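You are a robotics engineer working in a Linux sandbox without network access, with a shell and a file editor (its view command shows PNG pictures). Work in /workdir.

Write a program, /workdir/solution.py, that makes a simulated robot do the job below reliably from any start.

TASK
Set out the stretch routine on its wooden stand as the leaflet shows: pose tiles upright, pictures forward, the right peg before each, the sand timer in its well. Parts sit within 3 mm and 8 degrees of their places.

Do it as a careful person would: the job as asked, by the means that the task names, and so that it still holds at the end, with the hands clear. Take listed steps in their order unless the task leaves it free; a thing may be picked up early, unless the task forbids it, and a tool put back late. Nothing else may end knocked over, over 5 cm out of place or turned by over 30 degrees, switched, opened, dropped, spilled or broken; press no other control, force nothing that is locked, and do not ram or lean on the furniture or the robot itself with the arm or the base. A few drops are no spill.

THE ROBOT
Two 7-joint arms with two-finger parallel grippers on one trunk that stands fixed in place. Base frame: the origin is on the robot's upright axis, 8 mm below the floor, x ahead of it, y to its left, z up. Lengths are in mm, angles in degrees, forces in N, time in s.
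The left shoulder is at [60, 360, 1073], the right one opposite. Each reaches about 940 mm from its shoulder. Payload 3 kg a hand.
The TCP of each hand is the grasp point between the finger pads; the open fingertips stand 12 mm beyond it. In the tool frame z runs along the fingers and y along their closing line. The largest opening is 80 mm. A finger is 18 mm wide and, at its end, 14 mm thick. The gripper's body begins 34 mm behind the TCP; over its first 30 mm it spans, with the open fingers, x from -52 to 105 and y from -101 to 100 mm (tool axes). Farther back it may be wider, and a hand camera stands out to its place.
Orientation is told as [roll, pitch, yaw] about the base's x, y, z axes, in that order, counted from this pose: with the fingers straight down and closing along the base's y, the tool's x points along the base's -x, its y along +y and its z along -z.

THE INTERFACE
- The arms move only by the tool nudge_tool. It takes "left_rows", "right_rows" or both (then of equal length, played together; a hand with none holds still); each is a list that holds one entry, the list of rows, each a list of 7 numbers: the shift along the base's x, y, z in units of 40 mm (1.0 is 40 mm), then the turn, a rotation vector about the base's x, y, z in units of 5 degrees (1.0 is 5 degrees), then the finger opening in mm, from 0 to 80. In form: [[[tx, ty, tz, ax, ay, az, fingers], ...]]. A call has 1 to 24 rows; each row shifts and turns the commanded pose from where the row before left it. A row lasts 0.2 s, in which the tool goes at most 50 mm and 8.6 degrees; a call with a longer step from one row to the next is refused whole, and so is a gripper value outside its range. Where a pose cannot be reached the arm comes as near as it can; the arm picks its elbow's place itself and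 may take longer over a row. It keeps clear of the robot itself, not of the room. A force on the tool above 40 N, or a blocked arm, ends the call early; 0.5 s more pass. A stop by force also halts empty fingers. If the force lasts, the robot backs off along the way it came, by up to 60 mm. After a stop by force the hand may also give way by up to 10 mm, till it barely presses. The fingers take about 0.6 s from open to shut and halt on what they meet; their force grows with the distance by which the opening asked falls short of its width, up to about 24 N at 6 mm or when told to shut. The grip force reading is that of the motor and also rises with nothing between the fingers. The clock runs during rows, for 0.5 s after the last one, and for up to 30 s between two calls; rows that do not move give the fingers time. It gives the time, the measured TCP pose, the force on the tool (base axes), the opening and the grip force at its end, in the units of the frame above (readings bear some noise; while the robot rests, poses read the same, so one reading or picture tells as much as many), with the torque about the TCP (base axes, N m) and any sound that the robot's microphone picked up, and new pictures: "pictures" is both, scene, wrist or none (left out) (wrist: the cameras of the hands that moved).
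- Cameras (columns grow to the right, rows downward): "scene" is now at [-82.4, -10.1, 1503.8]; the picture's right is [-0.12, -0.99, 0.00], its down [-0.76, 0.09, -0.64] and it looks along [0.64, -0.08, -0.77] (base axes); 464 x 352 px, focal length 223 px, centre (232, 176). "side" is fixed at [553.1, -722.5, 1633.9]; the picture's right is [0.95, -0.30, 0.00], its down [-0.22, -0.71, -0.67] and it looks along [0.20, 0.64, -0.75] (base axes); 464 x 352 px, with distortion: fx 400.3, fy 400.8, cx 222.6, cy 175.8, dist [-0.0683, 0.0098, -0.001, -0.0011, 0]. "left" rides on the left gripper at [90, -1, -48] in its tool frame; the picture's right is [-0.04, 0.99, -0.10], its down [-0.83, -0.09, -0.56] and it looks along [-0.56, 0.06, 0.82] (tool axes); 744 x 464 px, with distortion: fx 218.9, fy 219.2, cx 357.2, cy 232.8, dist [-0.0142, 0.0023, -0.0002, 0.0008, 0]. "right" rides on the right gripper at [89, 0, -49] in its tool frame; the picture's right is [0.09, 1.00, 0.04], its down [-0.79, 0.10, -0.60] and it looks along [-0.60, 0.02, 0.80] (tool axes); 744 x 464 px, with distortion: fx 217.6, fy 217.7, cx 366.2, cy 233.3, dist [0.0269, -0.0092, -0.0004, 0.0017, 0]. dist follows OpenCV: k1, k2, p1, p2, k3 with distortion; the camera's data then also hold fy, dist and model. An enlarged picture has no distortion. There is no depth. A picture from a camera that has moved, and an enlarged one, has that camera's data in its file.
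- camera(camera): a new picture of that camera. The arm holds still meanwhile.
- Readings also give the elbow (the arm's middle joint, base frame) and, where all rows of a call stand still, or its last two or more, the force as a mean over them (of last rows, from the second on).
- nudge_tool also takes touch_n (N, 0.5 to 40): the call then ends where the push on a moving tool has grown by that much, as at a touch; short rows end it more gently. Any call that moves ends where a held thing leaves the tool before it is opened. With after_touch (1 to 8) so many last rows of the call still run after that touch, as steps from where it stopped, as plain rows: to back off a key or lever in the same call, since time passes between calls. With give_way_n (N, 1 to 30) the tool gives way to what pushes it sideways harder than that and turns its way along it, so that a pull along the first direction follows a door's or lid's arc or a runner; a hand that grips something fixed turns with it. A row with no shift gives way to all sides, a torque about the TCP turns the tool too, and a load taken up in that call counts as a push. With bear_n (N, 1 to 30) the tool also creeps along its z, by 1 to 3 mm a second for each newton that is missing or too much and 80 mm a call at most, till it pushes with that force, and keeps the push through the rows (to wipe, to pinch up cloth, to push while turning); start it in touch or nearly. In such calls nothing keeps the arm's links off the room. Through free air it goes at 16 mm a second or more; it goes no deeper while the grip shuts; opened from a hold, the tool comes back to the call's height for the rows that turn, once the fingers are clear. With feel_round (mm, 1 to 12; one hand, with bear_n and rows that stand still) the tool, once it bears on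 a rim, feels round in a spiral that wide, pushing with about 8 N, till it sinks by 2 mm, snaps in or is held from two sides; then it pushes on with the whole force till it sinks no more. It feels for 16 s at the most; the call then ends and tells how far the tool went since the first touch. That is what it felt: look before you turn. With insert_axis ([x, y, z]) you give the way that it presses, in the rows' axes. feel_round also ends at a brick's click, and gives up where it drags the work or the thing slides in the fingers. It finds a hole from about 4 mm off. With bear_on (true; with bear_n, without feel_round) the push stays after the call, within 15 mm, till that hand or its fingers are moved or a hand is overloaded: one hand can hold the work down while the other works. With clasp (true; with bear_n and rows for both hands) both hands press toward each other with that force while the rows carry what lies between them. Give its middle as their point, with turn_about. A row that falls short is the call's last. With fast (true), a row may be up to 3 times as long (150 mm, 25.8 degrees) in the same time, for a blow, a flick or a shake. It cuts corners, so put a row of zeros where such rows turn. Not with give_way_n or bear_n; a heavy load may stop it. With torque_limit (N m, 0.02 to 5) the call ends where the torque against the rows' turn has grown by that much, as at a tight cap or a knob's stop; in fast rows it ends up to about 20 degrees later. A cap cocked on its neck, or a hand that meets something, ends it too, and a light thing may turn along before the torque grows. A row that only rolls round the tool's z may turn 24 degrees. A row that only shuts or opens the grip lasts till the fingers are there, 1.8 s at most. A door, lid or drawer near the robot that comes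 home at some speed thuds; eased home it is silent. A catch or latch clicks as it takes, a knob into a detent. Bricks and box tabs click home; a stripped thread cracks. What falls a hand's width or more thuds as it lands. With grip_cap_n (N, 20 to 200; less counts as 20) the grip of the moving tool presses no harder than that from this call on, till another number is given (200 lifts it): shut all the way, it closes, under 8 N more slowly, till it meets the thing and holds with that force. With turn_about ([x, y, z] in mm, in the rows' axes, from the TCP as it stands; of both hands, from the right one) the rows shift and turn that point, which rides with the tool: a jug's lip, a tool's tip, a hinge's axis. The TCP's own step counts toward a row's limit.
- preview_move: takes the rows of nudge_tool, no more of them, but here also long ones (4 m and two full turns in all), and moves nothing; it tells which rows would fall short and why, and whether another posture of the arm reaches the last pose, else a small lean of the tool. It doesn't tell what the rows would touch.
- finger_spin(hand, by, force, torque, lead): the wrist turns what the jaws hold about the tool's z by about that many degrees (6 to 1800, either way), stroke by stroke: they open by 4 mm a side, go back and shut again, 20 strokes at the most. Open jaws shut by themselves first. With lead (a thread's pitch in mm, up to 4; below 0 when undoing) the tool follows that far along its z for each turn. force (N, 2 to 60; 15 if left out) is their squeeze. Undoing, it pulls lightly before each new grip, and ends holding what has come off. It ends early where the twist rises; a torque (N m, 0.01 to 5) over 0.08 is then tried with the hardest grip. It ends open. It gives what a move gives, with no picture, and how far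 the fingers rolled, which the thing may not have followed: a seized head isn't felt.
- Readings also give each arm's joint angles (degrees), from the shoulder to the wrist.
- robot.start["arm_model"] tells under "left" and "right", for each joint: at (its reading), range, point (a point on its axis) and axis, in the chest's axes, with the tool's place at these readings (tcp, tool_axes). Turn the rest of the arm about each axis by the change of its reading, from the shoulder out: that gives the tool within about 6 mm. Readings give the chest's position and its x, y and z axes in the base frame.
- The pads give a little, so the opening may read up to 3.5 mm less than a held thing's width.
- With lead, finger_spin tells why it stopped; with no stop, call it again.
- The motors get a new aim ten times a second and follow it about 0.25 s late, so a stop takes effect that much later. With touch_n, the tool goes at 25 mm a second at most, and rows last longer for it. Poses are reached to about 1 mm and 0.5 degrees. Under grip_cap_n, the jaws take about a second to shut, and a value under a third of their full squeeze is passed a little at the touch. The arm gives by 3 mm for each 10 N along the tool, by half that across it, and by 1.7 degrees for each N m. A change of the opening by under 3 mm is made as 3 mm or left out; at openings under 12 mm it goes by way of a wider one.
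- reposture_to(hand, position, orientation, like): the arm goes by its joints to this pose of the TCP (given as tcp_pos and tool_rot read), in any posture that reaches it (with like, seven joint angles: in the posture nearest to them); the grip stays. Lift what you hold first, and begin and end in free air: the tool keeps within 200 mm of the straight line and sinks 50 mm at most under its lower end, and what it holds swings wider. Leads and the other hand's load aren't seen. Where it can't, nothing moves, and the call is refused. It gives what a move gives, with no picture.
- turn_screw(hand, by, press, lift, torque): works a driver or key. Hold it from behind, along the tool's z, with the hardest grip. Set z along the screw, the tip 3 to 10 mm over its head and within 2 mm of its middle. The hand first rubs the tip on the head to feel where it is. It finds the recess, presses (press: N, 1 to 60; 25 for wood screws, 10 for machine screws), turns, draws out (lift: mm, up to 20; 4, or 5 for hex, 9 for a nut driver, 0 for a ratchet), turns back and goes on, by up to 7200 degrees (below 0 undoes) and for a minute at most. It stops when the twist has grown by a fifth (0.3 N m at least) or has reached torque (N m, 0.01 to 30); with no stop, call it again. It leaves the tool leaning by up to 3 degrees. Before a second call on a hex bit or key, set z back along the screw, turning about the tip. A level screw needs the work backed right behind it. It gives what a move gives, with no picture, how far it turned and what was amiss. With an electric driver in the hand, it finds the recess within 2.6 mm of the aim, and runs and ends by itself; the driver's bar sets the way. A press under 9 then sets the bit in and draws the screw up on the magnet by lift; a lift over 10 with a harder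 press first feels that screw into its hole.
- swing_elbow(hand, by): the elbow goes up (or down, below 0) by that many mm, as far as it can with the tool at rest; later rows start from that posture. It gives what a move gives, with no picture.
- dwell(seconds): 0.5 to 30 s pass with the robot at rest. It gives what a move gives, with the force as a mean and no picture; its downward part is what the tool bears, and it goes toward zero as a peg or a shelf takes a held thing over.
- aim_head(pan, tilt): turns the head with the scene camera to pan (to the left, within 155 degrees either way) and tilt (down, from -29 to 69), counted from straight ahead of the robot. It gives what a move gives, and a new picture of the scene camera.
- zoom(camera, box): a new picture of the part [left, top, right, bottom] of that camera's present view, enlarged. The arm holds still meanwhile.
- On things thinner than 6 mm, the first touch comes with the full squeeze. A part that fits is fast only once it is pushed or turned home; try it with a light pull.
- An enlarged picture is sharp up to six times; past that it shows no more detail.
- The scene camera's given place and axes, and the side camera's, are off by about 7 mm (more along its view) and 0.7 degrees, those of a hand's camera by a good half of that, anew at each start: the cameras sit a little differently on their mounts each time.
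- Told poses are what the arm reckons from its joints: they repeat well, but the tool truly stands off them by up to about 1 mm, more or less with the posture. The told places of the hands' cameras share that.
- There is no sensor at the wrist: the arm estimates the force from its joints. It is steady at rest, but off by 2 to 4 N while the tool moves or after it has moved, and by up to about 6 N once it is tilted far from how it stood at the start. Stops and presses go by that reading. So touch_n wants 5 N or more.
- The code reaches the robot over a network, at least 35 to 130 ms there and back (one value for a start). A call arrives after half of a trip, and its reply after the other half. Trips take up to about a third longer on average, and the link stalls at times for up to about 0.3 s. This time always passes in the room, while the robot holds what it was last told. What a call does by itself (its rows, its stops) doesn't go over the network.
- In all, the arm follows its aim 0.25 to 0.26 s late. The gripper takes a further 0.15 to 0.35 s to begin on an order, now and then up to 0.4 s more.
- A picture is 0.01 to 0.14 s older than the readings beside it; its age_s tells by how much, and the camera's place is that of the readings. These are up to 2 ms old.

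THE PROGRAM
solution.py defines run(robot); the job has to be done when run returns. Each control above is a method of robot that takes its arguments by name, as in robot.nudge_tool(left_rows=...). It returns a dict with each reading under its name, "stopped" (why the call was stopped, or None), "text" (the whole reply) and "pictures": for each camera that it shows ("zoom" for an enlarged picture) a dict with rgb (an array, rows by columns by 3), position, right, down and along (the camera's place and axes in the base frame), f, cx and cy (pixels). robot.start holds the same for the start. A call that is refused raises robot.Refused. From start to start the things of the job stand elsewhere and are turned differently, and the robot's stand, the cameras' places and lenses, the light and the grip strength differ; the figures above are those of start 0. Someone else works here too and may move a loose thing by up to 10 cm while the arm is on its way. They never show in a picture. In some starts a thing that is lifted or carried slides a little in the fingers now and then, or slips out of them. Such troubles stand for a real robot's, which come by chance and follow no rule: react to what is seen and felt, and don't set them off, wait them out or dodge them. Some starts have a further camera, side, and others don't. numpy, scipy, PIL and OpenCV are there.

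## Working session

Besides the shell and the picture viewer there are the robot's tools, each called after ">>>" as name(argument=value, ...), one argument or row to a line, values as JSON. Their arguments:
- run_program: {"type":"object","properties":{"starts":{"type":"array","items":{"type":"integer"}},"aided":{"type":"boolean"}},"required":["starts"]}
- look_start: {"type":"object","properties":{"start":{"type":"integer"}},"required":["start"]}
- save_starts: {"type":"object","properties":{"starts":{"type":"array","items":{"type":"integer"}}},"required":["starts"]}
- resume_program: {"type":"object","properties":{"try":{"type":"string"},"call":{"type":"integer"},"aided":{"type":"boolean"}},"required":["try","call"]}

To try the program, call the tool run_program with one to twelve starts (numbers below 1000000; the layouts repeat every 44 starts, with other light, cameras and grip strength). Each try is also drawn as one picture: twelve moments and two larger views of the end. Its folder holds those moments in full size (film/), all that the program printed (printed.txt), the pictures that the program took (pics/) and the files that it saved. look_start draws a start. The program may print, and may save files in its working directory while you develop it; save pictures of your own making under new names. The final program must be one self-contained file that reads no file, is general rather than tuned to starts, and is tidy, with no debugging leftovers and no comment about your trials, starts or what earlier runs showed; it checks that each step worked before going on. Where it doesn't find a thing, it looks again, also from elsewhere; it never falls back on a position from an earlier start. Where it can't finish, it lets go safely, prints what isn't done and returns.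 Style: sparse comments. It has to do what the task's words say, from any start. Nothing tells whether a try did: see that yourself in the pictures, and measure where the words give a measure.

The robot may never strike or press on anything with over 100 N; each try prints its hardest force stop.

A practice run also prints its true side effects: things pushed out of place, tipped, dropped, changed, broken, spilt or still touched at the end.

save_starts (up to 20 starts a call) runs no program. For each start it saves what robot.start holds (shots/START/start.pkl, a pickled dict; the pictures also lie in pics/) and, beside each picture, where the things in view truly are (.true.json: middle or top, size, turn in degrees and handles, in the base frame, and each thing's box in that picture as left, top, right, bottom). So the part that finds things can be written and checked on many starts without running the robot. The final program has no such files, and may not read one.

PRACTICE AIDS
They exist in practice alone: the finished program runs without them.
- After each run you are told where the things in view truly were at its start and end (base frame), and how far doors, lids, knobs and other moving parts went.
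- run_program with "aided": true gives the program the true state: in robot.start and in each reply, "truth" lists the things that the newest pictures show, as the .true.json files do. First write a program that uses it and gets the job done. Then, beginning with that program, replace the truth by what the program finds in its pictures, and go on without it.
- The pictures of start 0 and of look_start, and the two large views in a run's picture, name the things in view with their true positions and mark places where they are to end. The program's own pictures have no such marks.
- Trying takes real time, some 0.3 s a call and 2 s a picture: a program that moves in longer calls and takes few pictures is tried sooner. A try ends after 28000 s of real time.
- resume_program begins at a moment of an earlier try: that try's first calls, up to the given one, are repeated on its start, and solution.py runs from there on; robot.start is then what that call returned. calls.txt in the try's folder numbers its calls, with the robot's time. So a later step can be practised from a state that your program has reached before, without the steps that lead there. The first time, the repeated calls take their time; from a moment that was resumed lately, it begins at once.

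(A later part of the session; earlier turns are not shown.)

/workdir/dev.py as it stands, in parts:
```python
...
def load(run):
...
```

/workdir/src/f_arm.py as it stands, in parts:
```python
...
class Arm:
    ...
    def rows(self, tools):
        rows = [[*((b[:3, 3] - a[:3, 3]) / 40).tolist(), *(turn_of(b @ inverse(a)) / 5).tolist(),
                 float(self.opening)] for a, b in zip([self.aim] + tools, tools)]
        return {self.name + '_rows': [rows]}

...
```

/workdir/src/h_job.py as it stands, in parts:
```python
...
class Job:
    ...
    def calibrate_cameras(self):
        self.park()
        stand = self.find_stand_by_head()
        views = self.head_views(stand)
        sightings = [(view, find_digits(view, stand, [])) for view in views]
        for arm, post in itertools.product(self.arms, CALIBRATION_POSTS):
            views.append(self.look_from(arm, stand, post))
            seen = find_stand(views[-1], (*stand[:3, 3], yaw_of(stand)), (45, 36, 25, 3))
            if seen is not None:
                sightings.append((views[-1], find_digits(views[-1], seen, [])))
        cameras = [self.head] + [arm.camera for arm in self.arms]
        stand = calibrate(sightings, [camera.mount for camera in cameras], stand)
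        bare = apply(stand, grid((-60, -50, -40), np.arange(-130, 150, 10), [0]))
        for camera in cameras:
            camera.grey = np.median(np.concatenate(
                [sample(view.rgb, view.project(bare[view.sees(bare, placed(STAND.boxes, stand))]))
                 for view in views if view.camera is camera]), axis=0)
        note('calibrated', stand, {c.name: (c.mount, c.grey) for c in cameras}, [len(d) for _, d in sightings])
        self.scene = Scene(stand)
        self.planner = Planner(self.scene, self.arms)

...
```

```bash
cd /workdir && cat src/c_view.py src/d_see.py
```

```text
# ---------------------------------------------------------------- pictures

class View:
    """A picture, freed of distortion."""

    def __init__(self, picture, camera):
        axes = np.array([picture['right'], picture['down'], picture['along']]).T
        self.told = pose(picture['position'], turn_of(axes))
        self.camera = camera
        self.focal = np.array([picture['f'], picture.get('fy', picture['f'])], np.float32)
        self.centre = np.array([picture['cx'], picture['cy']], np.float32) - 0.5
        self.rgb = np.asarray(picture['rgb'], np.float32)
        self.size = np.array(self.rgb.shape[1::-1])
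        if picture.get('dist') is not None:
            lens = np.eye(3)
            lens[[0, 1], [0, 1]], lens[:2, 2] = self.focal, self.centre
            maps = cv2.initUndistortRectifyMap(lens, np.array(picture['dist'], float), None, lens,
                                               tuple(self.size.tolist()), cv2.CV_32FC1)
            self.rgb = cv2.remap(self.rgb, *maps, cv2.INTER_CUBIC,
                                 borderMode=cv2.BORDER_REPLICATE).clip(0, 255)
        self.hand = []

    @property
    def pose(self):
        return self.told @ self.camera.mount

    def project(self, points):
        local = apply(inverse(self.pose).astype(points.dtype), points)
        return local[..., :2] / np.maximum(local[..., 2:], 1) * self.focal + self.centre

    def rays(self, pixels):
        flat = (pixels - self.centre) / self.focal
        return unit(np.concatenate([flat, np.ones_like(flat[..., :1])], -1) @ self.pose[:3, :3].T)

    def shows(self, pixels):
        return ((pixels > 2) & (pixels < self.size - 3)).all(-1)

    def mm_per_pixel(self, point):
        return (point - self.pose[:3, 3]) @ self.pose[:3, 2] / self.focal[0]

    def colours(self, pixels):
        return sample(self.rgb, pixels) / self.camera.grey

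    def sees(self, points, blockers):
        """Which of the points lie in the picture with neither the hand nor a blocker before them."""
        eye = self.pose[:3, 3].astype(np.float32)
        rays = (points - eye).astype(np.float32)
        ranges = norm(rays)
        rays /= ranges[:, None]
        seen = self.shows(self.project(points))
        for middle, half in self.hand + blockers:
            toward = (middle[:3, 3] - eye).astype(np.float32)
            grazing = toward @ toward - half @ half
            near = np.nonzero(seen & (rays @ toward > (grazing ** 0.5 if grazing > 0 else -1e9)))[0]
            if len(near):
                slowness = 1 / (middle[:3, :3].T @ rays[near].T + 1e-9)
                at = (toward @ middle[:3, :3])[:, None] * slowness
                spread = half[:, None] * abs(slowness)
                enter, leave = (at - spread).max(0), (at + spread).min(0)
                seen[near] = (enter > leave) | (leave < 0) | (enter > ranges[near] - 2)
        return seen


class Camera:
    """A camera with the correction of its told pose and the colour that the grey mat has in it."""

    def __init__(self, robot, name):
        self.robot, self.name = robot, name
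        self.mount = np.eye(4)
        self.grey = np.ones(3, np.float32)

    def look(self):
        return View(self.robot.camera(camera=self.name)['pictures'][self.name], self)

    def zoom(self, view, points):
        """An enlarged picture of the points; view is what the camera shows at present."""
        pixels = view.project(points).clip(0, view.size)
        half = max(np.ptp(pixels, axis=0) / view.size).clip(1 / 6, 1) * view.size / 2
        middle = ((pixels.min(0) + pixels.max(0)) / 2).clip(half, view.size - half)
        frame = np.r_[middle - half, middle + half].round().astype(int).tolist()
        enlarged = View(self.robot.zoom(camera=self.name, box=frame)['pictures']['zoom'], self)
        enlarged.hand = view.hand
        return enlarged


def sample(image, pixels):
    """Interpolated values of an image at any array of pixels."""
    flat = pixels.reshape(-1, 2).astype(np.float32)
    padded = np.pad(flat, ((0, 1024 - len(flat) % 1024), (0, 0))).reshape(-1, 1024, 2)
    values = cv2.remap(image, padded, None, cv2.INTER_LINEAR, borderMode=cv2.BORDER_REPLICATE)
    values = values.reshape((-1,) + image.shape[2:])[:len(flat)]
    return values.reshape(pixels.shape[:-1] + image.shape[2:])


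def closed(image, size):
    return cv2.morphologyEx(image, cv2.MORPH_CLOSE, np.ones((int(size) | 1,) * 2, np.uint8))


def find_stand(view, middle, spread):
    """The stand's pose from its eight dark slots, searched round (x, y, z, yaw), or None."""
    warm = view.rgb[..., 0] - 0.4 * view.rgb[..., 2]
    warm = cv2.GaussianBlur(np.log(warm.clip(0) + 12), (0, 0), 0.7)
    inner = np.array([(0, -18, 0), (0, -6, 0), (0, 6, 0), (0, 18, 0)])
    outer = np.array([(0, -36, 0), (-11, -6, 0), (11, 6, 0), (0, 34, 0)])
    points = (SLOTS[:, None] + np.stack([inner, outer])[:, None]).reshape(-1, 3)

    def rate(guesses):
        pixels = view.project(apply(level(*guesses.T).astype(np.float32), points))
        values = sample(warm, pixels).reshape(len(guesses), 2, 8, 4)
        contrast = (values[:, 1] - values[:, 0]).clip(-0.3, 0.6) / 0.6
        return (contrast.mean(2) + contrast.min(2)).mean(1) / 2

    step = np.array([6, 12, 25, 3.0])
    counts = np.ceil(np.array(spread) / step)
    guesses = grid(*[np.arange(-n, n + 1) for n in counts]) * step + middle
    for scale in (0.5, 0.25, 0.12, 0):
        scores = np.concatenate([rate(guesses[i:i + 8000]) for i in range(0, len(guesses), 8000)])
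        best = guesses[np.argsort(-scores)[:60]]
        guesses = best.repeat(50, 0) + RANDOM.normal(size=(3000, 4)) * step * scale
        guesses = guesses.clip(np.subtract(middle, spread), np.add(middle, spread))
    return level(*np.median(best, axis=0)) if scores.max() > 0.45 else None


def find_digits(view, stand, blockers, within=8):
    """The pixels of the middles of the digits printed on the stand, by the digits' index."""
    found, step = {}, 0.25
    side = np.arange(-within - 12, within + 12, step)
    patch = grid(side, side, [0]).reshape(len(side), len(side), 3)
    plane = patch + UP
    surroundings = apply(stand, (DIGITS[:, None] + grid((-7, 0, 7), (-5, 0, 5), [0])).reshape(-1, 3))
    for index in np.nonzero(view.sees(surroundings, blockers).reshape(8, -1).all(1))[0]:
        digit = DIGITS[index]
        pixels = view.project(apply(stand, patch + digit))
        grey = sample(view.rgb, pixels)[..., :2].mean(-1)
        dark = grey < 0.72 * closed(cv2.GaussianBlur(grey, (0, 0), 2), 7 / step)
        count, labels, stats, middles = cv2.connectedComponentsWithStats(dark.astype(np.uint8))
        for label in range(1, count):
            width, height = stats[label, 2:4] * step
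            if not (7.5 < width < 12.5 and 12 < height < 16.5
                    and norm(middles[label] * step + side[0]) < within):
                continue
            away = cv2.distanceTransform((labels != label).astype(np.uint8), cv2.DIST_L2, 3) * step
            ink, ring = away < 1.5, (away >= 1.5) & (away < 3)
            wood = plane @ np.linalg.lstsq(plane[ring], grey[ring], rcond=None)[0]
            shade = 1 - grey / np.maximum(wood, 1)
            if abs(shade[ring]).max() < 0.25 and view.shows(pixels[ring]).all():
                middle = np.average(patch[ink], 0, (shade[ink] - 0.05).clip(0))
                found[index] = view.project(apply(stand, middle + digit))
    return found


def digit_errors(view, digits, stand):
    points = apply(stand, DIGITS[list(digits)])
    errors = view.project(points) - np.array(list(digits.values()))
    return errors * view.mm_per_pixel(points)[:, None]


def fit_stand(view, digits, stand, trust):
    """The stand's pose by one view's digits; trust is how far (x, y, z, yaw) may be off."""
    def errors(change):
        return np.r_[digit_errors(view, digits, stand @ level(*change)).ravel() / 0.15,
                     change / trust]
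    return stand @ level(*least_squares(errors, np.zeros(4), loss='soft_l1', f_scale=2).x)


def calibrate(sightings, mounts, stand):
    """Corrects the cameras' mounts, in place, so that all views agree; gives the stand's pose."""
    sightings = [(view, digits) for view, digits in sightings if len(digits) >= 2]

    def errors(values):
        changes = values[4:].reshape(-1, 6)
        for mount, change in zip(mounts, changes):
            mount[:] = pose(change[:3], change[3:])
        out = [values[:4] / 100, (changes / (4, 4, 4, 0.4, 0.4, 0.4)).ravel()]
        for view, digits in sightings:
            off = digit_errors(view, digits, stand @ level(*values[:4]))
            # The arm's own error shifts all digits of a view alike, so their mean counts less.
            out += [(off - off.mean(0)).ravel() / 0.15, off.mean(0) / 0.3]
        return np.concatenate(out)
    values = least_squares(errors, np.zeros(4 + 6 * len(mounts)), loss='soft_l1', f_scale=2).x
    errors(values)
    return stand @ level(*values[:4])



# ---------------------------------------------------------------- seeing the parts

ON_A_TOP = (3, 3, 0.01, 0.01, 0.01, 5)


def likeness(samples, colour):
    """How well each sample fits a named colour, from 0 to 1."""
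    low, high = np.array(COLOURS[colour], np.float32).T
    hsv = cv2.cvtColor(np.pad(samples.reshape(1, -1, 3), ((0, 0), (1, 0), (0, 0))),
                       cv2.COLOR_RGB2HSV)[0, 1:]
    hsv[:, 0] = (hsv[:, 0] - low[0] + 180) % 360 + low[0] - 180 if low[0] > -180 else 0
    off = (hsv - hsv.clip(low, high)) / np.float32((6, 0.08, 0.17))
    return np.exp(-norm(off) ** 2 / 2).reshape(samples.shape[:-1])


class Outline:
    """The points that a view shows of a part's outline and of its top's rim, for many poses."""

    def __init__(self, part, poses, view, blockers):
        kind, poses = part.kind, poses.astype(np.float32)
        points, first, second, middles = kind.edges
        eyes = np.einsum('nji,nj->ni', poses[:, :3, :3],
                         view.pose[:3, 3].astype(np.float32) - poses[:, :3, 3])
        # A face ranks 0 if it is turned away, and else the higher the more it looks up.
        ranks = np.array([(eyes @ normals.T > np.sum(normals * points, -1))
                          * (2 + poses[:, 2, :3] @ normals.T) for normals in (first, second)])
        index, edge = np.nonzero(abs(ranks[0] - ranks[1]) > 0.55)
        sight = eyes[index] - points[edge]
        # The upper solid hides those points of the lower one whose line of sight meets its base.
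        rise = (kind.heart[2] - kind.half[2] - points[edge, 2]) / np.maximum(sight[:, 2], 1e-3)
        covered = norm(points[edge, :2] + sight[:, :2] * rise[:, None]) < kind.half[0] + 0.3
        at = np.einsum('nij,nj->ni', poses[index, :3, :3], points[edge]) + poses[index, :3, 3]
        seen = view.sees(at, blockers) & ~(covered & kind.lower[edge])
        self.index, self.points, edge = index[seen], at[seen], edge[seen]
        ranks, turns = ranks[:, self.index, edge], poses[self.index, :3, :3]
        shown, other = np.where((ranks[0] > ranks[1])[:, None], (first[edge], second[edge]),
                                (second[edge], first[edge]))
        outward = unit(np.cross(np.cross(shown, other), sight[seen]))
        self.outward = np.einsum('nij,nj->ni', turns, outward)
        self.pixels = view.project(self.points)
        self.per_mm = view.project(self.points + self.outward) - self.pixels
        inward = np.einsum('nij,nj->ni', turns, (middles - points)[edge])
        self.inner = view.project(self.points + 0.5 * inward)
        self.colour, self.steel = part.colour, kind.lower[edge] & (kind is PEG)
        upward = (ranks.max(0) - 2).clip(0)
        self.weight = (0.4 + 0.8 * upward) * np.where(kind.lower[edge], 0.5, 1)
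        self.light = 1 - (1 - upward[:, None]) * SIDE_SHADE

    def likeness(self, samples):
        samples = samples / self.light.reshape((-1,) + (1,) * (samples.ndim - 2) + (3,))
        fit = likeness(samples, self.colour)
        fit[self.steel] = likeness(samples[self.steel], 'steel')
        return fit


def evidence(part, poses, views, blockers, slack=1.5):
    """For each pose, how much of the outline shows as an edge of the part's colour, of how much."""
    hits, counts = np.zeros((2, len(poses)))
    for view in views:
        outline = Outline(part, poses, view, blockers)
        step = outline.per_mm * np.maximum(slack, 1.5 / norm(outline.per_mm))[:, None]
        inside, outside = view.colours(outline.pixels - step), view.colours(outline.pixels + step)
        ratio = np.log((inside + 0.1) / (outside + 0.1))
        contrast = norm(ratio - 0.7 * ratio.mean(1, keepdims=True)) ** 2
        fit = outline.likeness(inside) * (0.5 + 0.5 * outline.likeness(view.colours(outline.inner)))
        fit *= contrast / (contrast + 0.005)
        hits += np.bincount(outline.index, outline.weight * fit, len(poses))
        counts += np.bincount(outline.index, outline.weight, len(poses))
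    return hits, counts


def rating(part, poses, views, blockers, slack=1.5):
    hits, counts = evidence(part, poses, views, blockers, slack)
    return hits / (counts + 10)


def refine(part, start, views, blockers, trust, axes=np.eye(4), reach=3):
    """Fits the outline to the pictures' edges. Trust is how far the part may have shifted along
    and turned about each of the axes."""
    pivot = pose(apply(start, part.kind.heart), turn_of(axes))
    change, current = np.zeros(6), start
    for span in np.geomspace(reach, 0.7, 6):
        normal, pull = np.diag(1 / np.square(trust)), -change / np.square(trust)
        for view in views:
            outline = Outline(part, current[None], view, blockers)
            pixel = 1 / norm(outline.per_mm)[:, None]
            shares = np.linspace(-1, 1, 31)
            offsets = shares * np.maximum(1.5 * span, 2.5 * pixel)
            width = np.maximum(0.8 * pixel, span / 8)
            deep, inside, outside, far = (
                view.colours(outline.pixels[:, None]
                             + outline.per_mm[:, None] * (offsets + by * width)[..., None])
                for by in (-2.5, -1, 1, 2.5))
            edge = norm(inside - outside) / (0.2 + norm(inside).mean(1, keepdims=True))
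            sides = (0.1 + outline.likeness(deep)) * (1 - 0.6 * outline.likeness(far))
            best = np.argmax(edge * sides * (1 - 0.8 * shares ** 2), 1)[:, None]
            peak = (edge + 1e-4) ** 2 * np.exp(
                -((offsets - np.take_along_axis(offsets, best, 1)) / (2.5 * width)) ** 2)
            off = np.sum(peak * offsets, 1) / np.sum(peak, 1)
            strength = np.take_along_axis(edge * sides, best, 1)[:, 0] ** 2
            noise = 0.3 + 0.5 * pixel[:, 0] + span / 4
            weight = strength / (strength + 0.03 ** 2) / (noise ** 2 + 3 * off ** 2)
            outward = outline.outward @ pivot[:3, :3]
            lever = apply(inverse(pivot), outline.points)
            slopes = np.c_[outward, np.radians(np.cross(lever, outward))]
            normal += slopes.T * weight @ slopes
            pull += slopes.T @ (weight * off)
        change += np.linalg.solve(normal, pull)
        current = pivot @ pose(change[:3], change[3:]) @ inverse(pivot) @ start
    return current


def search(part, spots, rest, tumbled, views, blockers):
    """The best pose of a part that rests in a given way on one of the spots, and its rating."""
    heart = apply(rest, part.kind.heart)
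    hearts = spots + UP * (heart[2] + tumbled * RANDOM.uniform(0, 25, (len(spots), 1)))
    fits, counts = np.zeros((2, len(spots)))
    for view in views:
        seen = view.sees(hearts, blockers)
        reach = part.kind.half[1] * 0.7 / view.mm_per_pixel(hearts[seen])[:, None, None]
        pixels = view.project(hearts[seen])[:, None] + reach * grid((-0.5, 0.5), (-0.5, 0.5))
        fits[seen] += likeness(view.colours(pixels), part.colour).mean(1)
        counts += seen
    chance = (fits / (counts + 0.5)) ** 6 + 1e-12
    hearts = hearts[RANDOM.choice(len(hearts), 5000, p=chance / chance.sum())]
    turns = pose(turn=tumbled * RANDOM.normal(0, 25, (len(hearts), 3)))
    turns = level(0, 0, 0, RANDOM.uniform(0, 360, len(hearts))) @ turns
    for spread in (3, 2, 1.2, 0.7, 0):
        poses = pose(hearts) @ turns @ shifted(rest, -heart)
        scores = rating(part, poses, views, blockers, slack=max(spread, 1.5))
        best = np.argsort(-scores)[:40]
        inside = gaps(poses[best], part.kind.boxes, blockers, within=-4)[0]
        scores[best[inside]] *= 0.5
        parents = best.repeat(20)
        noise = spread * RANDOM.normal(size=(2, len(parents), 3))
        hearts = hearts[parents] + noise[0] * (1, 1, tumbled)
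        turns = pose(turn=noise[1] * (tumbled, tumbled, 1) * 4) @ turns[parents]
    best = best[np.argmax(scores[best])]
    return poses[best], scores[best]
```

```bash
cd /workdir && cat src/d_leaflet.py src/e_scene.py dev.py data.py build.py
```

```text
# ---------------------------------------------------------------- the leaflet

# Places on the leaflet are counted in columns and rows of its pictures.
CELLS = grid(range(2), range(4))[:, None, ::-1]
PEG_ICON = grid(np.linspace(-0.05, 0.05, 5), np.linspace(0.38, 0.46, 5))
TILE_FACE = grid([-4], np.arange(-23, 24, 2), np.arange(18, 69, 2))
CELL_FACE = (TILE_FACE[:, 1:] - (0, 44)) / (-64, -96.5)


def colour_patches(view, middle):
    """The middles of the patches that have a tile's colour and the size of a leaflet's picture."""
    samples = cv2.GaussianBlur(view.rgb, (0, 0), 1) / view.camera.grey / (1 - SIDE_SHADE / 3)
    fits = np.array([likeness(samples, colour) for colour in TILE_COLOURS])
    scale = view.mm_per_pixel(middle)
    for index, fit in enumerate(fits):
        mask = closed(((fits.argmax(0) == index) & (fit > 0.4)).astype(np.uint8), 14 / scale)
        mask = 1 - closed(1 - mask, 9 / scale)
        for contour in cv2.findContours(mask, cv2.RETR_LIST, cv2.CHAIN_APPROX_SIMPLE)[0]:
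            centre, sides, _ = cv2.minAreaRect(contour)
            if (35 < min(sides) * scale and max(sides) * scale < 110
                    and cv2.contourArea(contour) > 0.5 * np.prod(sides)):
                yield centre


def whiteness(samples):
    """How much whiter each sample of a face is than that face's own colour, from 0 to 1."""
    ground = np.percentile(samples, 35, axis=0)
    return ((samples.min(-1) - ground.min()) / (0.5 * ground.max() + 0.05)).clip(0, 1)


def read_leaflet(view, middle):
    """The tile's colour, its figure and the peg's colour for each of the places, or None."""
    centres = np.float32(sorted(colour_patches(view, middle)))
    best, routine = 0.4, None
    for four, columns in itertools.product(itertools.combinations(centres, 4),
                                           itertools.combinations(range(4), 2)):
        corners = [corner for pair in (four[:2], four[2:])
                   for corner in sorted(pair, key=lambda centre: centre[1])]
        warp = cv2.getPerspectiveTransform(np.float32(grid(columns, (0, 1))), np.array(corners))
        misses = norm(cv2.perspectiveTransform(CELLS, warp) - centres).min(1)
        if np.sum(misses * view.mm_per_pixel(middle) < 8) < 6:
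            continue
        faces, icons = (view.colours(cv2.perspectiveTransform(CELLS + spots, warp))
                        / (1 - SIDE_SHADE / 3) for spots in (CELL_FACE, PEG_ICON))
        tile_fits = np.array([likeness(faces, colour).mean(1) for colour in TILE_COLOURS]).T
        peg_fits = np.array([likeness(icons, colour).mean(1) for colour in PEG_COLOURS]).T
        places, tiles = linear_sum_assignment(-tile_fits)
        score = tile_fits[places, tiles].mean() * peg_fits.max(1).mean()
        if score > best:
            best, routine = score, [(TILE_COLOURS[tile], whiteness(face), PEG_COLOURS[peg])
                                    for tile, face, peg in zip(tiles, faces, peg_fits.argmax(1))]
    return routine


def right_way_round(part, guess, views, blockers):
    """Of the poses that give the same outline, the one that the picture or the sand agrees with."""
    if part.kind is PEG:
        return guess
    middle = pose(part.kind.corners.mean(0))
    turns = pose(turn=[(0, 0, 0), (180, 0, 0), (0, 0, 180), (0, 180, 0)])
    poses = guess @ middle @ turns @ inverse(middle)
    scores = 0.02 * poses[:, 2, 2] + (0.08, 0, 0, 0)
    for index, frame in enumerate(poses):
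        points = apply(frame, TILE_FACE if part.kind is TILE else SAND)
        votes, weights = 0, 0
        for view in views:
            seen = view.sees(points, blockers)
            if part.kind is TIMER:
                seen &= view.sees(points, placed(TIMER.boxes, frame))
                weight = seen.mean()
                vote = np.sum(likeness(view.colours(view.project(points[seen])), 'sand') - 0.3)
                vote /= max(seen.sum(), 1)
            else:
                frontal = unit(frame[:3, 3] - view.pose[:3, 3]) @ frame[:3, 0]
                if frontal < 0.15 or seen.mean() < 0.2:
                    continue
                spread = np.cov(part.figure[seen], whiteness(view.colours(view.project(points[seen]))))
                weight = frontal * seen.mean() * spread[0, 0] / part.figure.var()
                vote = spread[0, 1] / np.sqrt((spread[0, 0] + 0.005) * (spread[1, 1] + 0.005)) - 0.3
            votes, weights = votes + weight * vote, weights + weight
        scores[index] += votes / (weights + 0.15)
    note('round', str(part), scores)
    return poses[scores.argmax()]


# ---------------------------------------------------------------- what is where

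@dataclass(frozen=True)
class Seat:
    """A place for a part on a fixture: in a socket of some depth, or resting on its top."""
    kind: Kind
    fixture: Part
    rim: tuple
    depth: float = 0
    yaw: float = 0
    rest: int = 0

    @property
    def pose(self):
        return (self.fixture.pose @ level(*self.rim, self.yaw) @ pose(-self.depth * UP)
                @ self.kind.rests[self.rest])

    def misfit(self, frame):
        """How many mm and degrees a part at this pose is off the seat."""
        off = inverse(self.pose) @ frame
        middle = self.kind.corners.mean(0)
        turn = norm(turn_of(off)) if self.kind is TILE else angle(off[:3, 2], UP)
        return np.array([norm(apply(off, middle) - middle), turn])


class Scene:
    def __init__(self, stand):
        self.mat, self.stand = Part(MAT, 'grey', stand), Part(STAND, 'wood', stand)
        self.racks = [Part(RACK, 'wood', stand @ pose((0, y, 0))) for y in (252, -252)]
        self.strip = Part(STRIP, 'wood', stand @ pose((-105, 0, 0)))
        self.fixtures = [self.mat, self.stand, *self.racks, self.strip]
        self.parts = []
        self.sockets = {
            TILE: [Seat(TILE, self.stand, tuple(rim), 16) for rim in SLOTS]
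            + [Seat(TILE, rack, (x, 0, 12), 9) for rack in self.racks for x in (-93, -31, 31, 93)],
            PEG: [Seat(PEG, self.stand, tuple(rim), 14) for rim in HOLES]
            + [Seat(PEG, self.strip, (0, y, 18), 14) for y in range(-147, 148, 42)],
            TIMER: [Seat(TIMER, self.stand, tuple(WELL), 14)]}

    def others(self, without=None):
        return [solid for part in self.parts if part is not without and part.pose is not None
                for solid in placed(part.kind.boxes, part.pose)]

    def solids(self, without=None):
        return self.others(without) + [solid for part in self.fixtures if part is not without
                                       for solid in placed(part.kind.boxes, part.pose)]

    def obstacles(self, without=None):
        return self.solids(without) + placed(OTHER_THINGS, self.mat.pose)

    def is_free(self, seat, part):
        return not len(gaps(seat.pose[None], part.kind.boxes, self.others(part), within=5)[0])

    def stopovers(self, part):
        """The seats where a part can be put down in order to take a new grip on it."""
        kind, (left, right) = part.kind, self.racks
        seats = list(self.sockets[kind])
        tops = [(self.mat, (-51, y, 0), yaw) for y in (-120, -40, 40, 120) for yaw in (90, 180, 270)]
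        tops += [(self.stand, (64, -150, 52), 180), (self.stand, (86, -174, 52), 270)]
        tops += [(rack, (x, y, 12), yaw) for rack in self.racks for x in (-62, 0)
                 for y, yaw in ((22, 90), (0, 180), (-22, 270))]
        if kind is TILE:
            seats += [replace(seat, yaw=180) for seat in seats]
        if kind is TIMER:
            seats += [Seat(kind, fixture, rim) for fixture, rim, yaw in tops if yaw == 180]
        seats += [Seat(kind, fixture, rim, 0, yaw + 180 * (rest - 1), rest)
                  for fixture, rim, yaw in tops for rest in ((1, 2) if kind is TILE else (1,))]
        return [seat for seat in seats if self.is_free(seat, part)]

    def spots(self):
        """Points all over the tops of the fixtures and of the table round them."""
        spots = apply(self.mat.pose, grid(np.arange(-230, 260, 3), np.arange(-420, 420, 3), [-9]))
        for fixture in self.fixtures:
            for middle, half in placed(fixture.kind.boxes, fixture.pose):
                over = (abs(apply(inverse(middle), spots)) < half)[:, :2].all(1)
                spots[over, 2] = spots[over, 2].clip(middle[2, 3] + half[2])
        return spots

    def move(self, fixture, new):
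        """Notes a fixture's new pose; the parts in its sockets go along."""
        for part in self.parts:
            if part.pose is not None and any(
                    seat.fixture is fixture and seat.misfit(part.pose)[0] < 8
                    for seat in self.sockets[part.kind]):
                part.pose = new @ inverse(fixture.pose) @ part.pose
        fixture.pose = new

    def settle(self, part, guess, views):
        blockers = self.solids(part)
        free = refine(part, guess, views, blockers, (3, 3, 2, 8, 8, 8))
        change = inverse(guess) @ free
        if angle(change[:3, :3] @ guess[2, :3], guess[2, :3]) < 3.5 and abs(free - guess)[2, 3] < 2:
            free = refine(part, guess, views, blockers, ON_A_TOP)
        part.pose = right_way_round(part, free, views, blockers)

    def find(self, views):
        """Finds all parts anew: where they were, else in a socket, else anywhere."""
        before = {part: part.pose for part in self.parts}
        for part in self.parts:
            if part.pose is not None:
                self.try_poses(part, [before[part]], views, 0.5)
        for needed in (0.62, 0.5):
            for part in self.missing():
                self.try_poses(part, [seat.pose for seat in self.sockets[part.kind]
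                                      if self.is_free(seat, part)], views, needed)
        for tumbled, needed in ((False, 0.55), (True, 0.42)):
            for part in self.missing():
                guess, score = max((search(part, self.spots(), rest, tumbled, views, self.solids())
                                    for rest in part.kind.rests), key=lambda found: found[1])
                note('search', str(part), tumbled, score)
                if score > needed:
                    self.settle(part, guess, views)

    def try_poses(self, part, poses, views, needed):
        part.pose = None
        if poses:
            poses = (np.array(poses)[:, None] @ pose(grid((0, -2, 2), (0, -2, 2), [0]))).reshape(-1, 4, 4)
            scores = rating(part, poses, views, self.solids())
            note('try', str(part), scores.max())
            if scores.max() > needed:
                self.settle(part, poses[scores.argmax()], views)

    def missing(self):
        return [part for part in self.parts if part.pose is None]
import pickle, glob, os, json, numpy as np, cv2
from PIL import Image
from mont import mont
np.set_printoptions(precision=2,suppress=True,linewidth=170)
def load(run):
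    log=pickle.load(open(f'runs/{run}/log.pkl','rb')); pics=[]
    files=sorted(glob.glob(f'runs/{run}/pics/*.png'),key=lambda f:int(os.path.basename(f).split('_')[0]))
    files=[f for f in files if not os.path.basename(f).startswith('000')]
    k=0
    for i,(name,kw,r,t) in enumerate(log):
        if 'left_tcp_pos' in r: last=r
        if i==0: continue
        for c,p in r.get('pictures',{}).items():
            p['file']=files[k]; k+=1; p['cam']=kw.get('camera',c); p['call']=i; p['reply']={**last,**r}; p['zoom']=c=='zoom'
            pics.append(p)
    return log,pics
def rgb(p):
    if 'rgb' not in p: p['rgb']=np.array(Image.open(p['file']).convert('RGB'))
    return p
from dev import *
from truth import kit_from_truth
def src(g,*names):
    for f in names: exec(compile(open(f'src/{f}.py').read(),f,'exec'),g)
def dataset(g,s):
    class G: pass
    m=G(); m.__dict__.update(g)
    log,pics=load(f'008_start{s}')
    C={k:m.Camera(None,k) for k in('left','right','scene')}; M={k:c.mount for k,c in C.items()}
    V=[m.View(rgb(p),C[p['cam']]) for p in pics]
    f=f'tmp/cal{s}.pkl'
    if os.path.exists(f):
        S,M2=pickle.load(open(f,'rb'))
        for k in M: M[k][:]=M2[k]
    else:
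        S=m.find_stand(V[1],(750, 0, 810, 0), (180, 220, 25, 12)); sight=[];n=[]
        for v in V[2:4]+V[5:17]:
            S1=m.find_stand(v,(*S[:3,3],m.yaw_of(S)),(45,36,25,3)) if v.camera.mount is not M['scene'] else S
            d=m.find_digits(v,S1,[]) if S1 is not None else {}
            n.append(len(d))
            if len(d)>=2: sight.append((v,d))
        S=m.calibrate(sight,list(M.values()),S); print(s,n,M['scene'][:3,3],m.turn_of(M['scene']))
        pickle.dump((S,M),open(f,'wb'))
    for v,p in zip(V,pics): v.pic=p
    for ids in ((2,3),(9,10),(15,16)):
        px=[(V[i],V[i].project(m.apply(S,m.grid([-60,-50,-40],np.arange(-130,150,10),[0])))) for i in ids]
        V[ids[0]].camera.grey=np.median(np.concatenate([m.sample(v.rgb,p[v.shows(p)]) for v,p in px]),0)
    for v,p in zip(V,pics):
        n=p['cam']
        if n!='scene':
            r=p['reply']; T=m.pose(r[n+'_tcp_pos'],m.Rotation.from_euler('xyz',r[n+'_tool_rot'],degrees=True).as_rotvec(degrees=True))@np.diag([-1.,1,-1,1])
            v.hand=m.placed(m.finger_boxes(r[n+'_width'])+m.PALM_BOXES,T); v.tool=T
    return log,V,S,M
def draw_boxes(g,v,boxes,im=None,col=(0,255,0),k=1):
    im=cv2.resize(v.rgb.astype(np.uint8),None,fx=k,fy=k,interpolation=cv2.INTER_CUBIC) if im is None else im
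    c=g['grid']((-1,1),(-1,1),(-1,1))
    for m,h in boxes:
        P=g['apply'](m,c*h)
        for i in range(8):
            for j in range(i):
                if abs(c[i]-c[j]).sum()==2:
                    L=np.linspace(P[i],P[j],20); L=L[(L-v.pose[:3,3])@v.pose[:3,2]>8]
                    if len(L)>1: cv2.polylines(im,[(((v.project(L)+.5)*k-.5)*8).round().astype(np.int32)],False,col,1,cv2.LINE_AA,3)
    return im
NAMES=dict(zip(['pink','orange','yellow','green','teal','blue','purple','grey'],['cobra','left twist','right twist','half plank','child','down dog','tall kneeling','side bend']))
def truth_off(g,part,T,P=None):
    P=part.pose if P is None else P
    if part.kind.name=='tile':
        c=g['apply'](P,(0,0,36)); t=[t for t in T if t['name'].startswith(NAMES[part.colour])]
    elif part.kind.name=='peg':
        c=g['apply'](P,(0,0,17)); t=[t for t in T if 'peg' in t['name']]
    else: return None,None
    if not t: return None,None
    t=min(t,key=lambda t:np.linalg.norm(c-t['centre']))
    return c-t['centre'],t
def draw_part(g,v,part,P,blockers=[],size=260,col=(0,255,0)):
    px=v.project(g['apply'](P,part.kind.corners)); mid=(px.min(0)+px.max(0))/2; k=size/(np.ptp(px,axis=0).max()*1.5)
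    A=np.array([[k,0,size/2-k*mid[0]],[0,k,size/2-k*mid[1]]])
    im=cv2.warpAffine((v.rgb/v.camera.grey*105).clip(0,255).astype(np.uint8),A,(size,size),flags=cv2.INTER_CUBIC)
    o=g['Outline'](part,P[None],v,blockers)
    for p in o.pixels: cv2.circle(im,tuple(int(x) for x in ((p*k+A[:,2])*8).round()),7,col,-1,cv2.LINE_AA,3)
    return im
import sys,re
ORDER='a_base b_parts c_view d_see d_leaflet e_scene f_arm g_plan h_job'.split()
if __name__=='__main__':
    s=''.join(open(f'src/{f}.py').read() for f in ORDER)
    if sys.argv[1:]==['final']:
        s=''.join(l for l in s.splitlines(True) if not l.strip().startswith('note(') and not l.rstrip().endswith('# dev'))
    else:
        s+=''.join(open(f).read() for f in sys.argv[1:])+open('src/dev_tail.py').read()
    compile(s,'s','exec'); open('solution.py','w').write(s); print(len(s.splitlines()),'lines')
```

```bash
cd /workdir && cat > notes.py <<'E'
import sys,pickle,numpy as np
from scipy.spatial.transform import Rotation as R
np.set_printoptions(precision=1,suppress=True,linewidth=200)
def f(a):
    if isinstance(a,np.ndarray) and a.shape==(4,4):
        return '<%s %s>'%(a[:3,3],R.from_matrix(a[:3,:3]).as_euler('xyz',degrees=True))
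    if isinstance(a,(float,np.floating)): return '%.2f'%a
    if isinstance(a,(list,tuple)): return '['+' '.join(f(x) for x in a)+']'
    if isinstance(a,dict): return '{'+' '.join(str(k)+':'+f(v) for k,v in a.items())+'}'
    return str(a)
if __name__=='__main__':
    run=sys.argv[1]; lo,hi=int(sys.argv[2]),int(sys.argv[3]); tags=sys.argv[4:]
    N=pickle.load(open(f'runs/{run}/notes.pkl','rb'))
    import re
    for n in N:
        if lo<=n[0]<=hi and (n[1] in tags if tags else n[1] not in('try','search','round','there','survey','calibrated')):
            print(re.sub(r'\s+',' ',' '.join(f(x) for x in n)).replace('[ ','['))
E
python notes.py 009_start9 0 400 move put trouble unreachable gripped; ls runs/009_start9 | head -20
```

```text
49 move pink tile 1.10 left 52 <[597.5 -235.2 879.9] [180. -20. -4.8]> wood stand <[760.5 151. 850.1] [0. 0. -4.2]>
57 gripped pink tile 0 51.90 [0.6 -0.6 4.1]
67 put pink tile 0 [0.5 0.6] [0.3 -1.7 2.5]
69 move orange tile 2.85 left 8 <[698.2 263. 880.1] [180. -0. 85.]> wood stand <[755.3 77. 850. ] [0. 0. -4.3]>
75 gripped orange tile 0 8.00 [-0.4 0.2 3.6]
83 put orange tile 0 [0.3 0.4] [-0.2 -0.7 3.6]
85 move yellow tile 2.89 right 8 <[721.8 -243.9 880.1] [-180. -0. -93.7]> wood stand <[749.3 3.2 850. ] [0. 0. -4.2]>
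93 gripped yellow tile 0 8.00 [0.4 -0.3 2. ]
101 put yellow tile 0 [0.4 0.1] [0.6 0.9 2.1]
103 move green tile 1.74 right 52 <[562.6 272.7 879.1] [180. -48. -3.5]> wood stand <[744.1 -70.4 850.3] [0. 0. -4.2]>
109 gripped green tile 0 51.20 [-0.5 -0.3 1.9]
117 put green tile 13.91 [14. 0.2] [-1.1 -0.7 1.5]
125 put green tile 0 [0.6 0.3] [-1.7 0.2 1.9]
127 move teal tile 1.03 right 52 <[659.2 -239.7 879.9] [180. -20. -3.9]> wood stand <[696.4 155.3 822. ] [0. 0. -4.2]>
133 gripped teal tile 0 51.90 [-0.3 0.3 1.5]
146 put teal tile 0 [0.4 0.6] [0.8 -0.3 1.8]
148 move blue tile 3.20 left 52 <[758.3 258.4 879.7] [-180. -30. -4.8]> wood stand <[685.7 7.8 821.9] [0. 0. -4.2]>
159 gripped blue tile 0 52.10 [0.8 -2.3 2.8]
171 put blue tile 14.24 [26.4 32. ] [2. -3. 3.6]
183 put blue tile 0 [0.9 0.9] [-0.9 -2.2 4.3]
185 move blue tile 1.74 right 52 <[673.4 9.1 883.9] [-180. -48. -4.3]> wood stand <[691. 82. 821.9] [0. 0. -4.3]>
196 gripped blue tile 0 51.20 [0.1 -0.4 2.3]
204 put blue tile 14.99 [15.4 5.2] [-1.3 -1. 2.7]
213 put blue tile 13.99 [15.1 5.2] [-0.9 0.4 2.3]
221 put blue tile 14.30 [15.2 0.1] [-0.1 -0.1 2.8]
229 put blue tile 14.19 [14.4 0.8] [0.4 0.4 3. ]
239 put blue tile 7.61 [8.4 5.1] [-0.9 -0.8 3.1]
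248 put blue tile 14.17 [14.9 0.4] [-2.2 1.3 2.9]
256 put blue tile 0 [0.2 0.5] [-1. -0.7 1.2]
259 move blue tile 2.11 right 52 <[562.6 272.7 856.6] [-180. -60. -4.3]> wood stand <[691.2 81.7 822.1] [0. 0. -4.2]>
265 gripped blue tile 0 51.20 [0. -0.2 3.3]
273 put blue tile 0 [0.5 0.4] [-0.3 -0.1 1. ]
275 move purple tile 2.44 right 52 <[624.4 267.7 879.1] [-180. -48. -4.2]> wood stand <[685.8 8. 822.2] [0. 0. -4.2]>
281 gripped purple tile 0 51.20 [-0.9 -0.6 1.9]
289 put purple tile 13.72 [13.8 0.5] [-1.3 -0.9 2.9]
297 put purple tile 13.77 [14.7 0.4] [-0.1 -0.5 2. ]
305 put purple tile 13.21 [13.6 0.1] [-0.7 -1. 1.9]
313 put purple tile 7.52 [7.9 0.4] [-2. -0.1 3.1]
321 put purple tile 13.00 [14.4 0.3] [-0.7 -0.1 3.1]
330 put purple tile 8.20 [8.5 0.6] [1. -0.2 2.4]
342 put purple tile 6.05 [7.7 0.8] [-0.3 -0.1 3.4]
350 put purple tile 13.49 [13.7 0.2] [-1.3 -0.1 1. ]
351 trouble the purple tile does not go into its place
calls.txt
film
film.png
log.pkl
notes.pkl
pics
printed.txt
solution.py
```

```bash
cd /workdir && cat > calls.py <<'E'
import sys,pickle,numpy as np
np.set_printoptions(precision=1,suppress=True,linewidth=200)
run=sys.argv[1]; lo,hi=int(sys.argv[2]),int(sys.argv[3])
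log=pickle.load(open(f'runs/{run}/log.pkl','rb'))
for i,(n,kw,r,t) in enumerate(log):
    if lo<=i<=hi:
        if n=='nudge_tool' and 'refused' not in r:
            h='left' if 'left_rows' in kw else 'right'; rows=np.array(kw[h+'_rows'][0])
            print(i,h,len(rows),(rows[:,:3].sum(0)*40),(rows[:,3:6].sum(0)*5),rows[-1,6],{k:v for k,v in kw.items() if 'rows' not in k},'t',r['time_s'],np.array(r[h+'_tcp_pos']),np.array(r[h+'_tool_rot']),'F',np.array(r[h+'_force']),'w',r[h+'_width'],(r['stopped'] or '')[:70], np.array(r[h+'_joint angles']).round().astype(int) if len(sys.argv)>4 else '')
        else: print(i,n,{k:v for k,v in kw.items() if 'rows' not in k},r.get('refused',''), r.get('text','')[:300] if n=='preview_move' else '')
E
python calls.py 009_start9 103 127 j; python notes.py 009_start9 103 127; python calls.py 009_start9 275 300;  python notes.py 009_start9 275 300
```

```text
103 right 6 [ 0.  0. 30.] [-0. -0.  0.] 19.0 {} t 214.6 [749.3   2.3 944.5] [-0.2 -0.3 86.1] F [0.5 0.3 0.2] w 19.0  [ 41  55 -24  57  21  72 -66]
104 preview_move {}  every row is in reach
105 right 24 [-186.5  270.3  -28. ] [-38.8 -45.7  80.1] 63.0 {} t 220.1 [563.  273.1 915.9] [  0.   47.9 176.4] F [-0.1  0.3  1.9] w 63.0  [ 83  57 -38  77 -22  35 -94]
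106 camera {'camera': 'right'}  
107 right 4 [-0.2 -0.1 -7.9] [ 0.   0.1 -0.6] 63.0 {} t 221.6 [562.2 273.1 908.1] [  0.   47.8 175.8] F [0.  0.1 0.7] w 63.0  [ 83  58 -38  77 -22  35 -94]
108 right 10 [  0.1  -0.1 -29. ] [-0. -0.  0.] 63.0 {'touch_n': 8} t 224.2 [562.  273.1 879.7] [  0.   47.8 175.8] F [-0.6 -0.3  1.8] w 63.0  [ 83  60 -38  76 -23  34 -92]
109 right 2 [0. 0. 0.] [-0.  0.  0.] 42.0 {} t 225.6 [561.9 273.2 879.7] [  0.   47.8 175.8] F [-0.5 -0.3  1.9] w 51.2  [ 83  60 -38  76 -23  34 -92]
110 right 6 [ 0.  0. 22.] [ 0.  0. -0.] 42.0 {} t 227.3 [561.8 272.9 901.2] [  0.   47.8 175.8] F [-1.1 -0.2  1.2] w 51.2  [ 83  58 -38  77 -23  35 -93]
111 right 17 [ 169.  -342.3   97.8] [ 0.  -0.1 -0.1] 42.0 {} t 231.3 [731.  -68.6 999.1] [  0.5  48.2 175.9] F [-1.5  0.5  1. ] w 51.2  [  64   34  -47  110  -33    5 -112]
112 camera {'camera': 'right'}  
113 right 11 [  0.3  -0.1 -63.9] [-0.1 -2.2  0.1] 42.0 {} t 234.4 [731.  -69.3 935.3] [  0.1  50.2 175.9] F [-0.8 -0.5  1.8] w 51.2  [  67   45  -52  110  -34   -4 -103]
114 camera {'camera': 'right'}  
115 right 4 [ 0.5 -0.4  0.3] [ 0.1 -0.6  0.1] 42.0 {} t 236.2 [731.8 -69.2 935.1] [  0.   50.7 175.8] F [-1.1 -0.6  2. ] w 51.2  [  68   46  -53  110  -33   -5 -102]
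116 right 8 [  0.   -0.2 -21.9] [ 0. -0.  0.] 42.0 {'touch_n': 12} t 238.0 [731.7 -69.6 927.4] [ -0.1  51.  175.8] F [-1.1 -0.7  1.5] w 51.2 stopped in row 6 (right hand): the force on the tool changed by as muc [  68   48  -53  110  -33   -6 -101]
117 camera {'camera': 'right'}  
118 right 4 [ 0.   0.  10.1] [-0. -0.  0.] 42.0 {} t 239.8 [731.8 -69.2 937.4] [ -0.1  51.  175.8] F [-0.5 -0.2  0.4] w 51.2  [  68   46  -53  110  -34   -5 -102]
119 right 8 [-0.3 -0.3 13.9] [ 0.1 -0.1 -0. ] 42.0 {} t 242.1 [731.4 -69.9 950.9] [ -0.1  51.1 175.8] F [-1.4 -0.5  1. ] w 51.2  [  68   44  -53  110  -34   -4 -103]
120 camera {'camera': 'right'}  
121 right 8 [  0.6  -0.2 -15.1] [-0.1 -0.2 -0. ] 42.0 {} t 244.6 [731.9 -70.  935.8] [ -0.1  51.1 175.8] F [-0.1  0.3  2.1] w 51.2  [  68   46  -53  110  -34   -6 -101]
122 camera {'camera': 'right'}  
123 right 4 [-0.3  0.2 -0. ] [0.1 1.1 0. ] 42.0 {} t 246.3 [731.8 -69.7 936.3] [  0.   50.2 175.8] F [-0.3 -0.4  2.4] w 51.2  [  67   45  -52  110  -34   -4 -102]
124 right 8 [ -0.   -0.  -22.1] [ 0. -0.  0.] 42.0 {'touch_n': 12} t 248.5 [731.2 -69.5 913.7] [  0.   50.2 175.8] F [-1.7  0.2  1.9] w 51.2  [  67   48  -52  109  -34   -6 -100]
125 camera {'camera': 'right'}  
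126 right 2 [0. 0. 0.] [-0. -0.  0.] 63.0 {} t 250.2 [731.2 -69.4 913.8] [  0.   50.2 175.8] F [-1.7  0.1  2. ] w 63.1  [  67   48  -52  109  -34   -6 -100]
127 right 6 [ 0.  0. 30.] [-0. -0.  0.] 63.0 {} t 252.2 [731.3 -69.8 943.7] [  0.   50.2 175.8] F [-0.4 -0.8  0.6] w 63.1  [  67   44  -52  110  -35   -4 -102]
103 move green tile 1.74 right 52 <[562.6 272.7 879.1] [180. -48. -3.5]> wood stand <[744.1 -70.4 850.3] [0. 0. -4.2]>
106 seen green tile <[574.5 271.9 817.1] [-0. 0.1 -4.2]>
109 gripped green tile 0 51.20 [-0.5 -0.3 1.9]
112 hold green tile <[740.9 -69.8 935.3] [-0.3 2. -4.5]> <[744. -70. 936.6] [-0.3 -0.3 -4.4]> 0.75 [-1.5 0. 0. 0. -2. 0. ]
112 digits [0 1 4 7]
112 seat wood stand <[647.6 13.9 813.6] [0. 0. -4.2]>
114 hold green tile <[742.4 -70.2 871.6] [-0.2 0.6 -4.2]> <[743.2 -70.3 871.8] [0. -0. -4.2]> 0.79 [0. 0. 0. 0. 0. 0.]
114 digits [1 3]
114 seat wood stand <[647.8 13.7 813.9] [0. 0. -4.2]>
117 hold green tile <[744.1 -70.4 863.9] [-0.1 0.1 -4.2]> <[744. -70.4 863.9] [-0. -0.2 -4.2]> 0.77 [0. 0. 0. 0. 0. 0.]
117 put green tile 13.91 [14. 0.2] [-1.1 -0.7 1.5]
120 hold green tile <[743. -70.7 886.7] [-0. 0.2 -4.1]> <[743.9 -70.7 887.4] [-0.1 -0. -4.2]> 0.75 [-1.5 0. 0. 0. 0. 0. ]
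120 digits [0 1 3]
120 seat wood stand <[647.8 13.4 814. ] [0. 0. -4.2]>
122 hold green tile <[745.2 -70.9 872. ] [0. -0.9 -4.2]> <[743.5 -70.8 871.6] [-0. 0.2 -4.1]> 0.75 [0. 0. 0. 0. 2. 0.]
122 digits [1 3]
122 seat wood stand <[647.9 13.5 814. ] [0. 0. -4.2]>
125 hold green tile <[743.4 -70.4 849.9] [-0.2 0.3 -4.3]> <[743.4 -70.5 849.7] [-0.1 0. -4.2]> 0.77 [0. 0. 0. 0. 0. 0.]
125 put green tile 0 [0.6 0.3] [-1.7 0.2 1.9]
127 move teal tile 1.03 right 52 <[659.2 -239.7 879.9] [180. -20. -3.9]> wood stand <[696.4 155.3 822. ] [0. 0. -4.2]>
275 right 6 [ 0.  0. 30.] [ 0.  0. -0.] 63.0 {} t 473.5 [679.2  82.7 893.8] [ -0.1  60.1 175.9] F [-2.2 -0.3  1.3] w 63.3  
276 preview_move {}  every row is in reach
277 right 16 [-54.7 185.   22.8] [ 0.7 12.1 -0.2] 63.0 {} t 477.6 [623.9 267.8 916.5] [ -0.3  48.  175.6] F [-0.5 -0.3  2. ] w 63.3  
278 camera {'camera': 'right'}  
279 right 4 [-0.3 -0.1 -8.1] [-0.   0.1 -0.2] 63.0 {} t 479.1 [624.2 267.8 908.4] [ -0.3  48.  175.6] F [-0.5 -0.4  2.2] w 63.3  
280 right 10 [ -0.1  -0.  -29.1] [-0.1  0.  -0.1] 63.0 {'touch_n': 8} t 481.7 [624.2 267.8 879.5] [  0.3  47.7 175.6] F [-1.1 -0.5  1.6] w 63.3  
281 right 2 [0. 0. 0.] [-0. -0.  0.] 42.0 {} t 483.1 [624.2 267.8 879.6] [  0.3  47.7 175.7] F [-0.9 -0.6  1.9] w 51.2  
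282 right 6 [ 0.  0. 22.] [-0.  0. -0.] 42.0 {} t 484.9 [623.9 267.7 901.7] [  0.3  47.7 175.6] F [-0.4  0.6 -0.5] w 51.2  
283 right 13 [  50.  -258.8   69.4] [-0.1  0.   0.2] 42.0 {} t 488.1 [674.1   8.7 970.8] [  0.3  47.7 175.6] F [-0.8  0.2  0.8] w 51.2  
284 camera {'camera': 'right'}  
285 right 11 [ -0.2  -0.1 -63.5] [-0.2 -2.1 -0. ] 42.0 {} t 491.2 [674.2   8.5 907.4] [  0.7  49.9 176.1] F [-0.8 -0.1  2.1] w 51.2  
286 camera {'camera': 'right'}  
287 right 4 [0.2 0.3 0.8] [ 0.1 -0.5 -0.2] 42.0 {} t 492.9 [674.3   8.8 907.9] [  0.2  50.2 175.7] F [-0.8  0.1  2.5] w 51.2  
288 right 8 [ -0.1   0.  -21.9] [-0.  -0.  -0.1] 42.0 {'touch_n': 12} t 494.7 [674.3   8.5 899.8] [  0.2  50.5 175.6] F [-1.3 -0.9  2.9] w 51.2 stopped in row 6 (right hand): the force on the tool changed by as muc 
289 camera {'camera': 'right'}  
290 right 4 [ 0.   0.  10.3] [0. 0. 0.] 42.0 {} t 496.4 [674.3   9.3 909.9] [  0.2  50.5 175.6] F [ 0.1 -1.1  1.3] w 51.2  
291 right 8 [-0.1  0.1 13.8] [ 0.  -0.5 -0.1] 42.0 {} t 498.8 [674.4   8.8 923.7] [  0.2  50.5 175.6] F [ 0.6 -0.8  0.7] w 51.2  
292 camera {'camera': 'right'}  
293 right 8 [  0.1   0.  -16.2] [-0.1 -0.2  0. ] 42.0 {} t 501.3 [674.3   8.9 907.9] [  0.1  51.  175.6] F [-0.9 -0.2  1.6] w 51.2  
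294 camera {'camera': 'right'}  
295 right 4 [-0.3  0.2  0.2] [ 0.  -0.1 -0.2] 42.0 {} t 503.0 [673.5   9.8 908. ] [  0.1  51.  175.1] F [-0.5  0.1  1.9] w 51.2  
296 right 8 [  0.2  -0.2 -22. ] [-0.  -0.   0.1] 42.0 {'touch_n': 12} t 504.8 [673.3   9.5 899.7] [  0.1  51.4 175.1] F [-0.1 -0.5  2. ] w 51.2 stopped in row 6 (right hand): the force on the tool changed by as muc 
297 camera {'camera': 'right'}  
298 right 4 [ 0.   0.  10.2] [-0. -0.  0.] 42.0 {} t 506.4 [673.8   9.5 909.9] [  0.2  50.9 175.2] F [-0.4 -0.1  0.8] w 51.2  
299 right 8 [ 0.9 -0.4 13.2] [-0.1  0.2  0.2] 42.0 {} t 508.8 [674.8   9.2 922.4] [  0.2  50.9 175.6] F [-1.  -0.8  0.8] w 51.2  
300 camera {'camera': 'right'}  
275 move purple tile 2.44 right 52 <[624.4 267.7 879.1] [-180. -48. -4.2]> wood stand <[685.8 8. 822.2] [0. 0. -4.2]>
278 seen purple tile <[635.9 266.7 817.1] [0. 0.1 -4.5]>
281 gripped purple tile 0 51.20 [-0.9 -0.6 1.9]
284 hold purple tile <[683.6 8. 907.3] [0. 2.2 -4.4]> <[685.8 7.8 908.3] [0. 0.1 -4.6]> 0.75 [0. 0. 0. 0. -2. 0.]
284 digits [0 1 2 3 4]
284 seat wood stand <[648. 13.6 814.1] [0. 0. -4.2]>
286 hold purple tile <[685.4 7.4 843.2] [-0.3 0.4 -4. ]> <[686.1 7.3 844.3] [-0.3 -0. -4.2]> 0.76 [-1.5 0. 0. 0. 0. 0. ]
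286 digits [0 1 2 3 4 6]
286 seat wood stand <[648.1 13.9 813.9] [0. 0. -4.2]>
289 hold purple tile <[685.3 7.7 835.8] [-0. 0.5 -4.1]> <[686.1 7.7 835.7] [0. -0.2 -4.1]> 0.79 [0. 0. 0. 0. 0. 0.]
289 put purple tile 13.72 [13.8 0.5] [-1.3 -0.9 2.9]
292 hold purple tile <[685.4 7.9 859.8] [0.1 0.5 -4.2]> <[685.4 8. 859.7] [-0. 0.5 -4.1]> 0.80 [0. 0. 0. 0. 0. 0.]
292 digits [0 1 2 3 4 6]
292 seat wood stand <[648.3 13.6 813.9] [0. 0. -4.2]>
294 hold purple tile <[686. 8.1 844.2] [0.1 0.1 -4. ]> <[685.9 8.1 844.1] [0.2 0. -4.1]> 0.80 [0. 0. 0. 0. 0. 0.]
294 digits [0 1 2 3 4 6]
294 seat wood stand <[648.2 13.9 814.3] [0. 0. -4.2]>
297 hold purple tile <[685.3 8.6 837. ] [0.1 -0.4 -4.5]> <[685.4 8.5 836.1] [0.1 -0.3 -4.5]> 0.76 [1.5 0. -1.5 0. 0. 0. ]
297 put purple tile 13.77 [14.7 0.4] [-0.1 -0.5 2. ]
300 hold purple tile <[686.4 8.3 859.2] [0.1 0.3 -4.1]> <[686.2 8.3 859.5] [0.1 0.1 -4.1]> 0.79 [0. 0. 0. 0. 0. 0.]
300 digits [0 1 2 3 4 6]
300 seat wood stand <[648.4 13.6 814. ] [0. 0. -4.2]>
```

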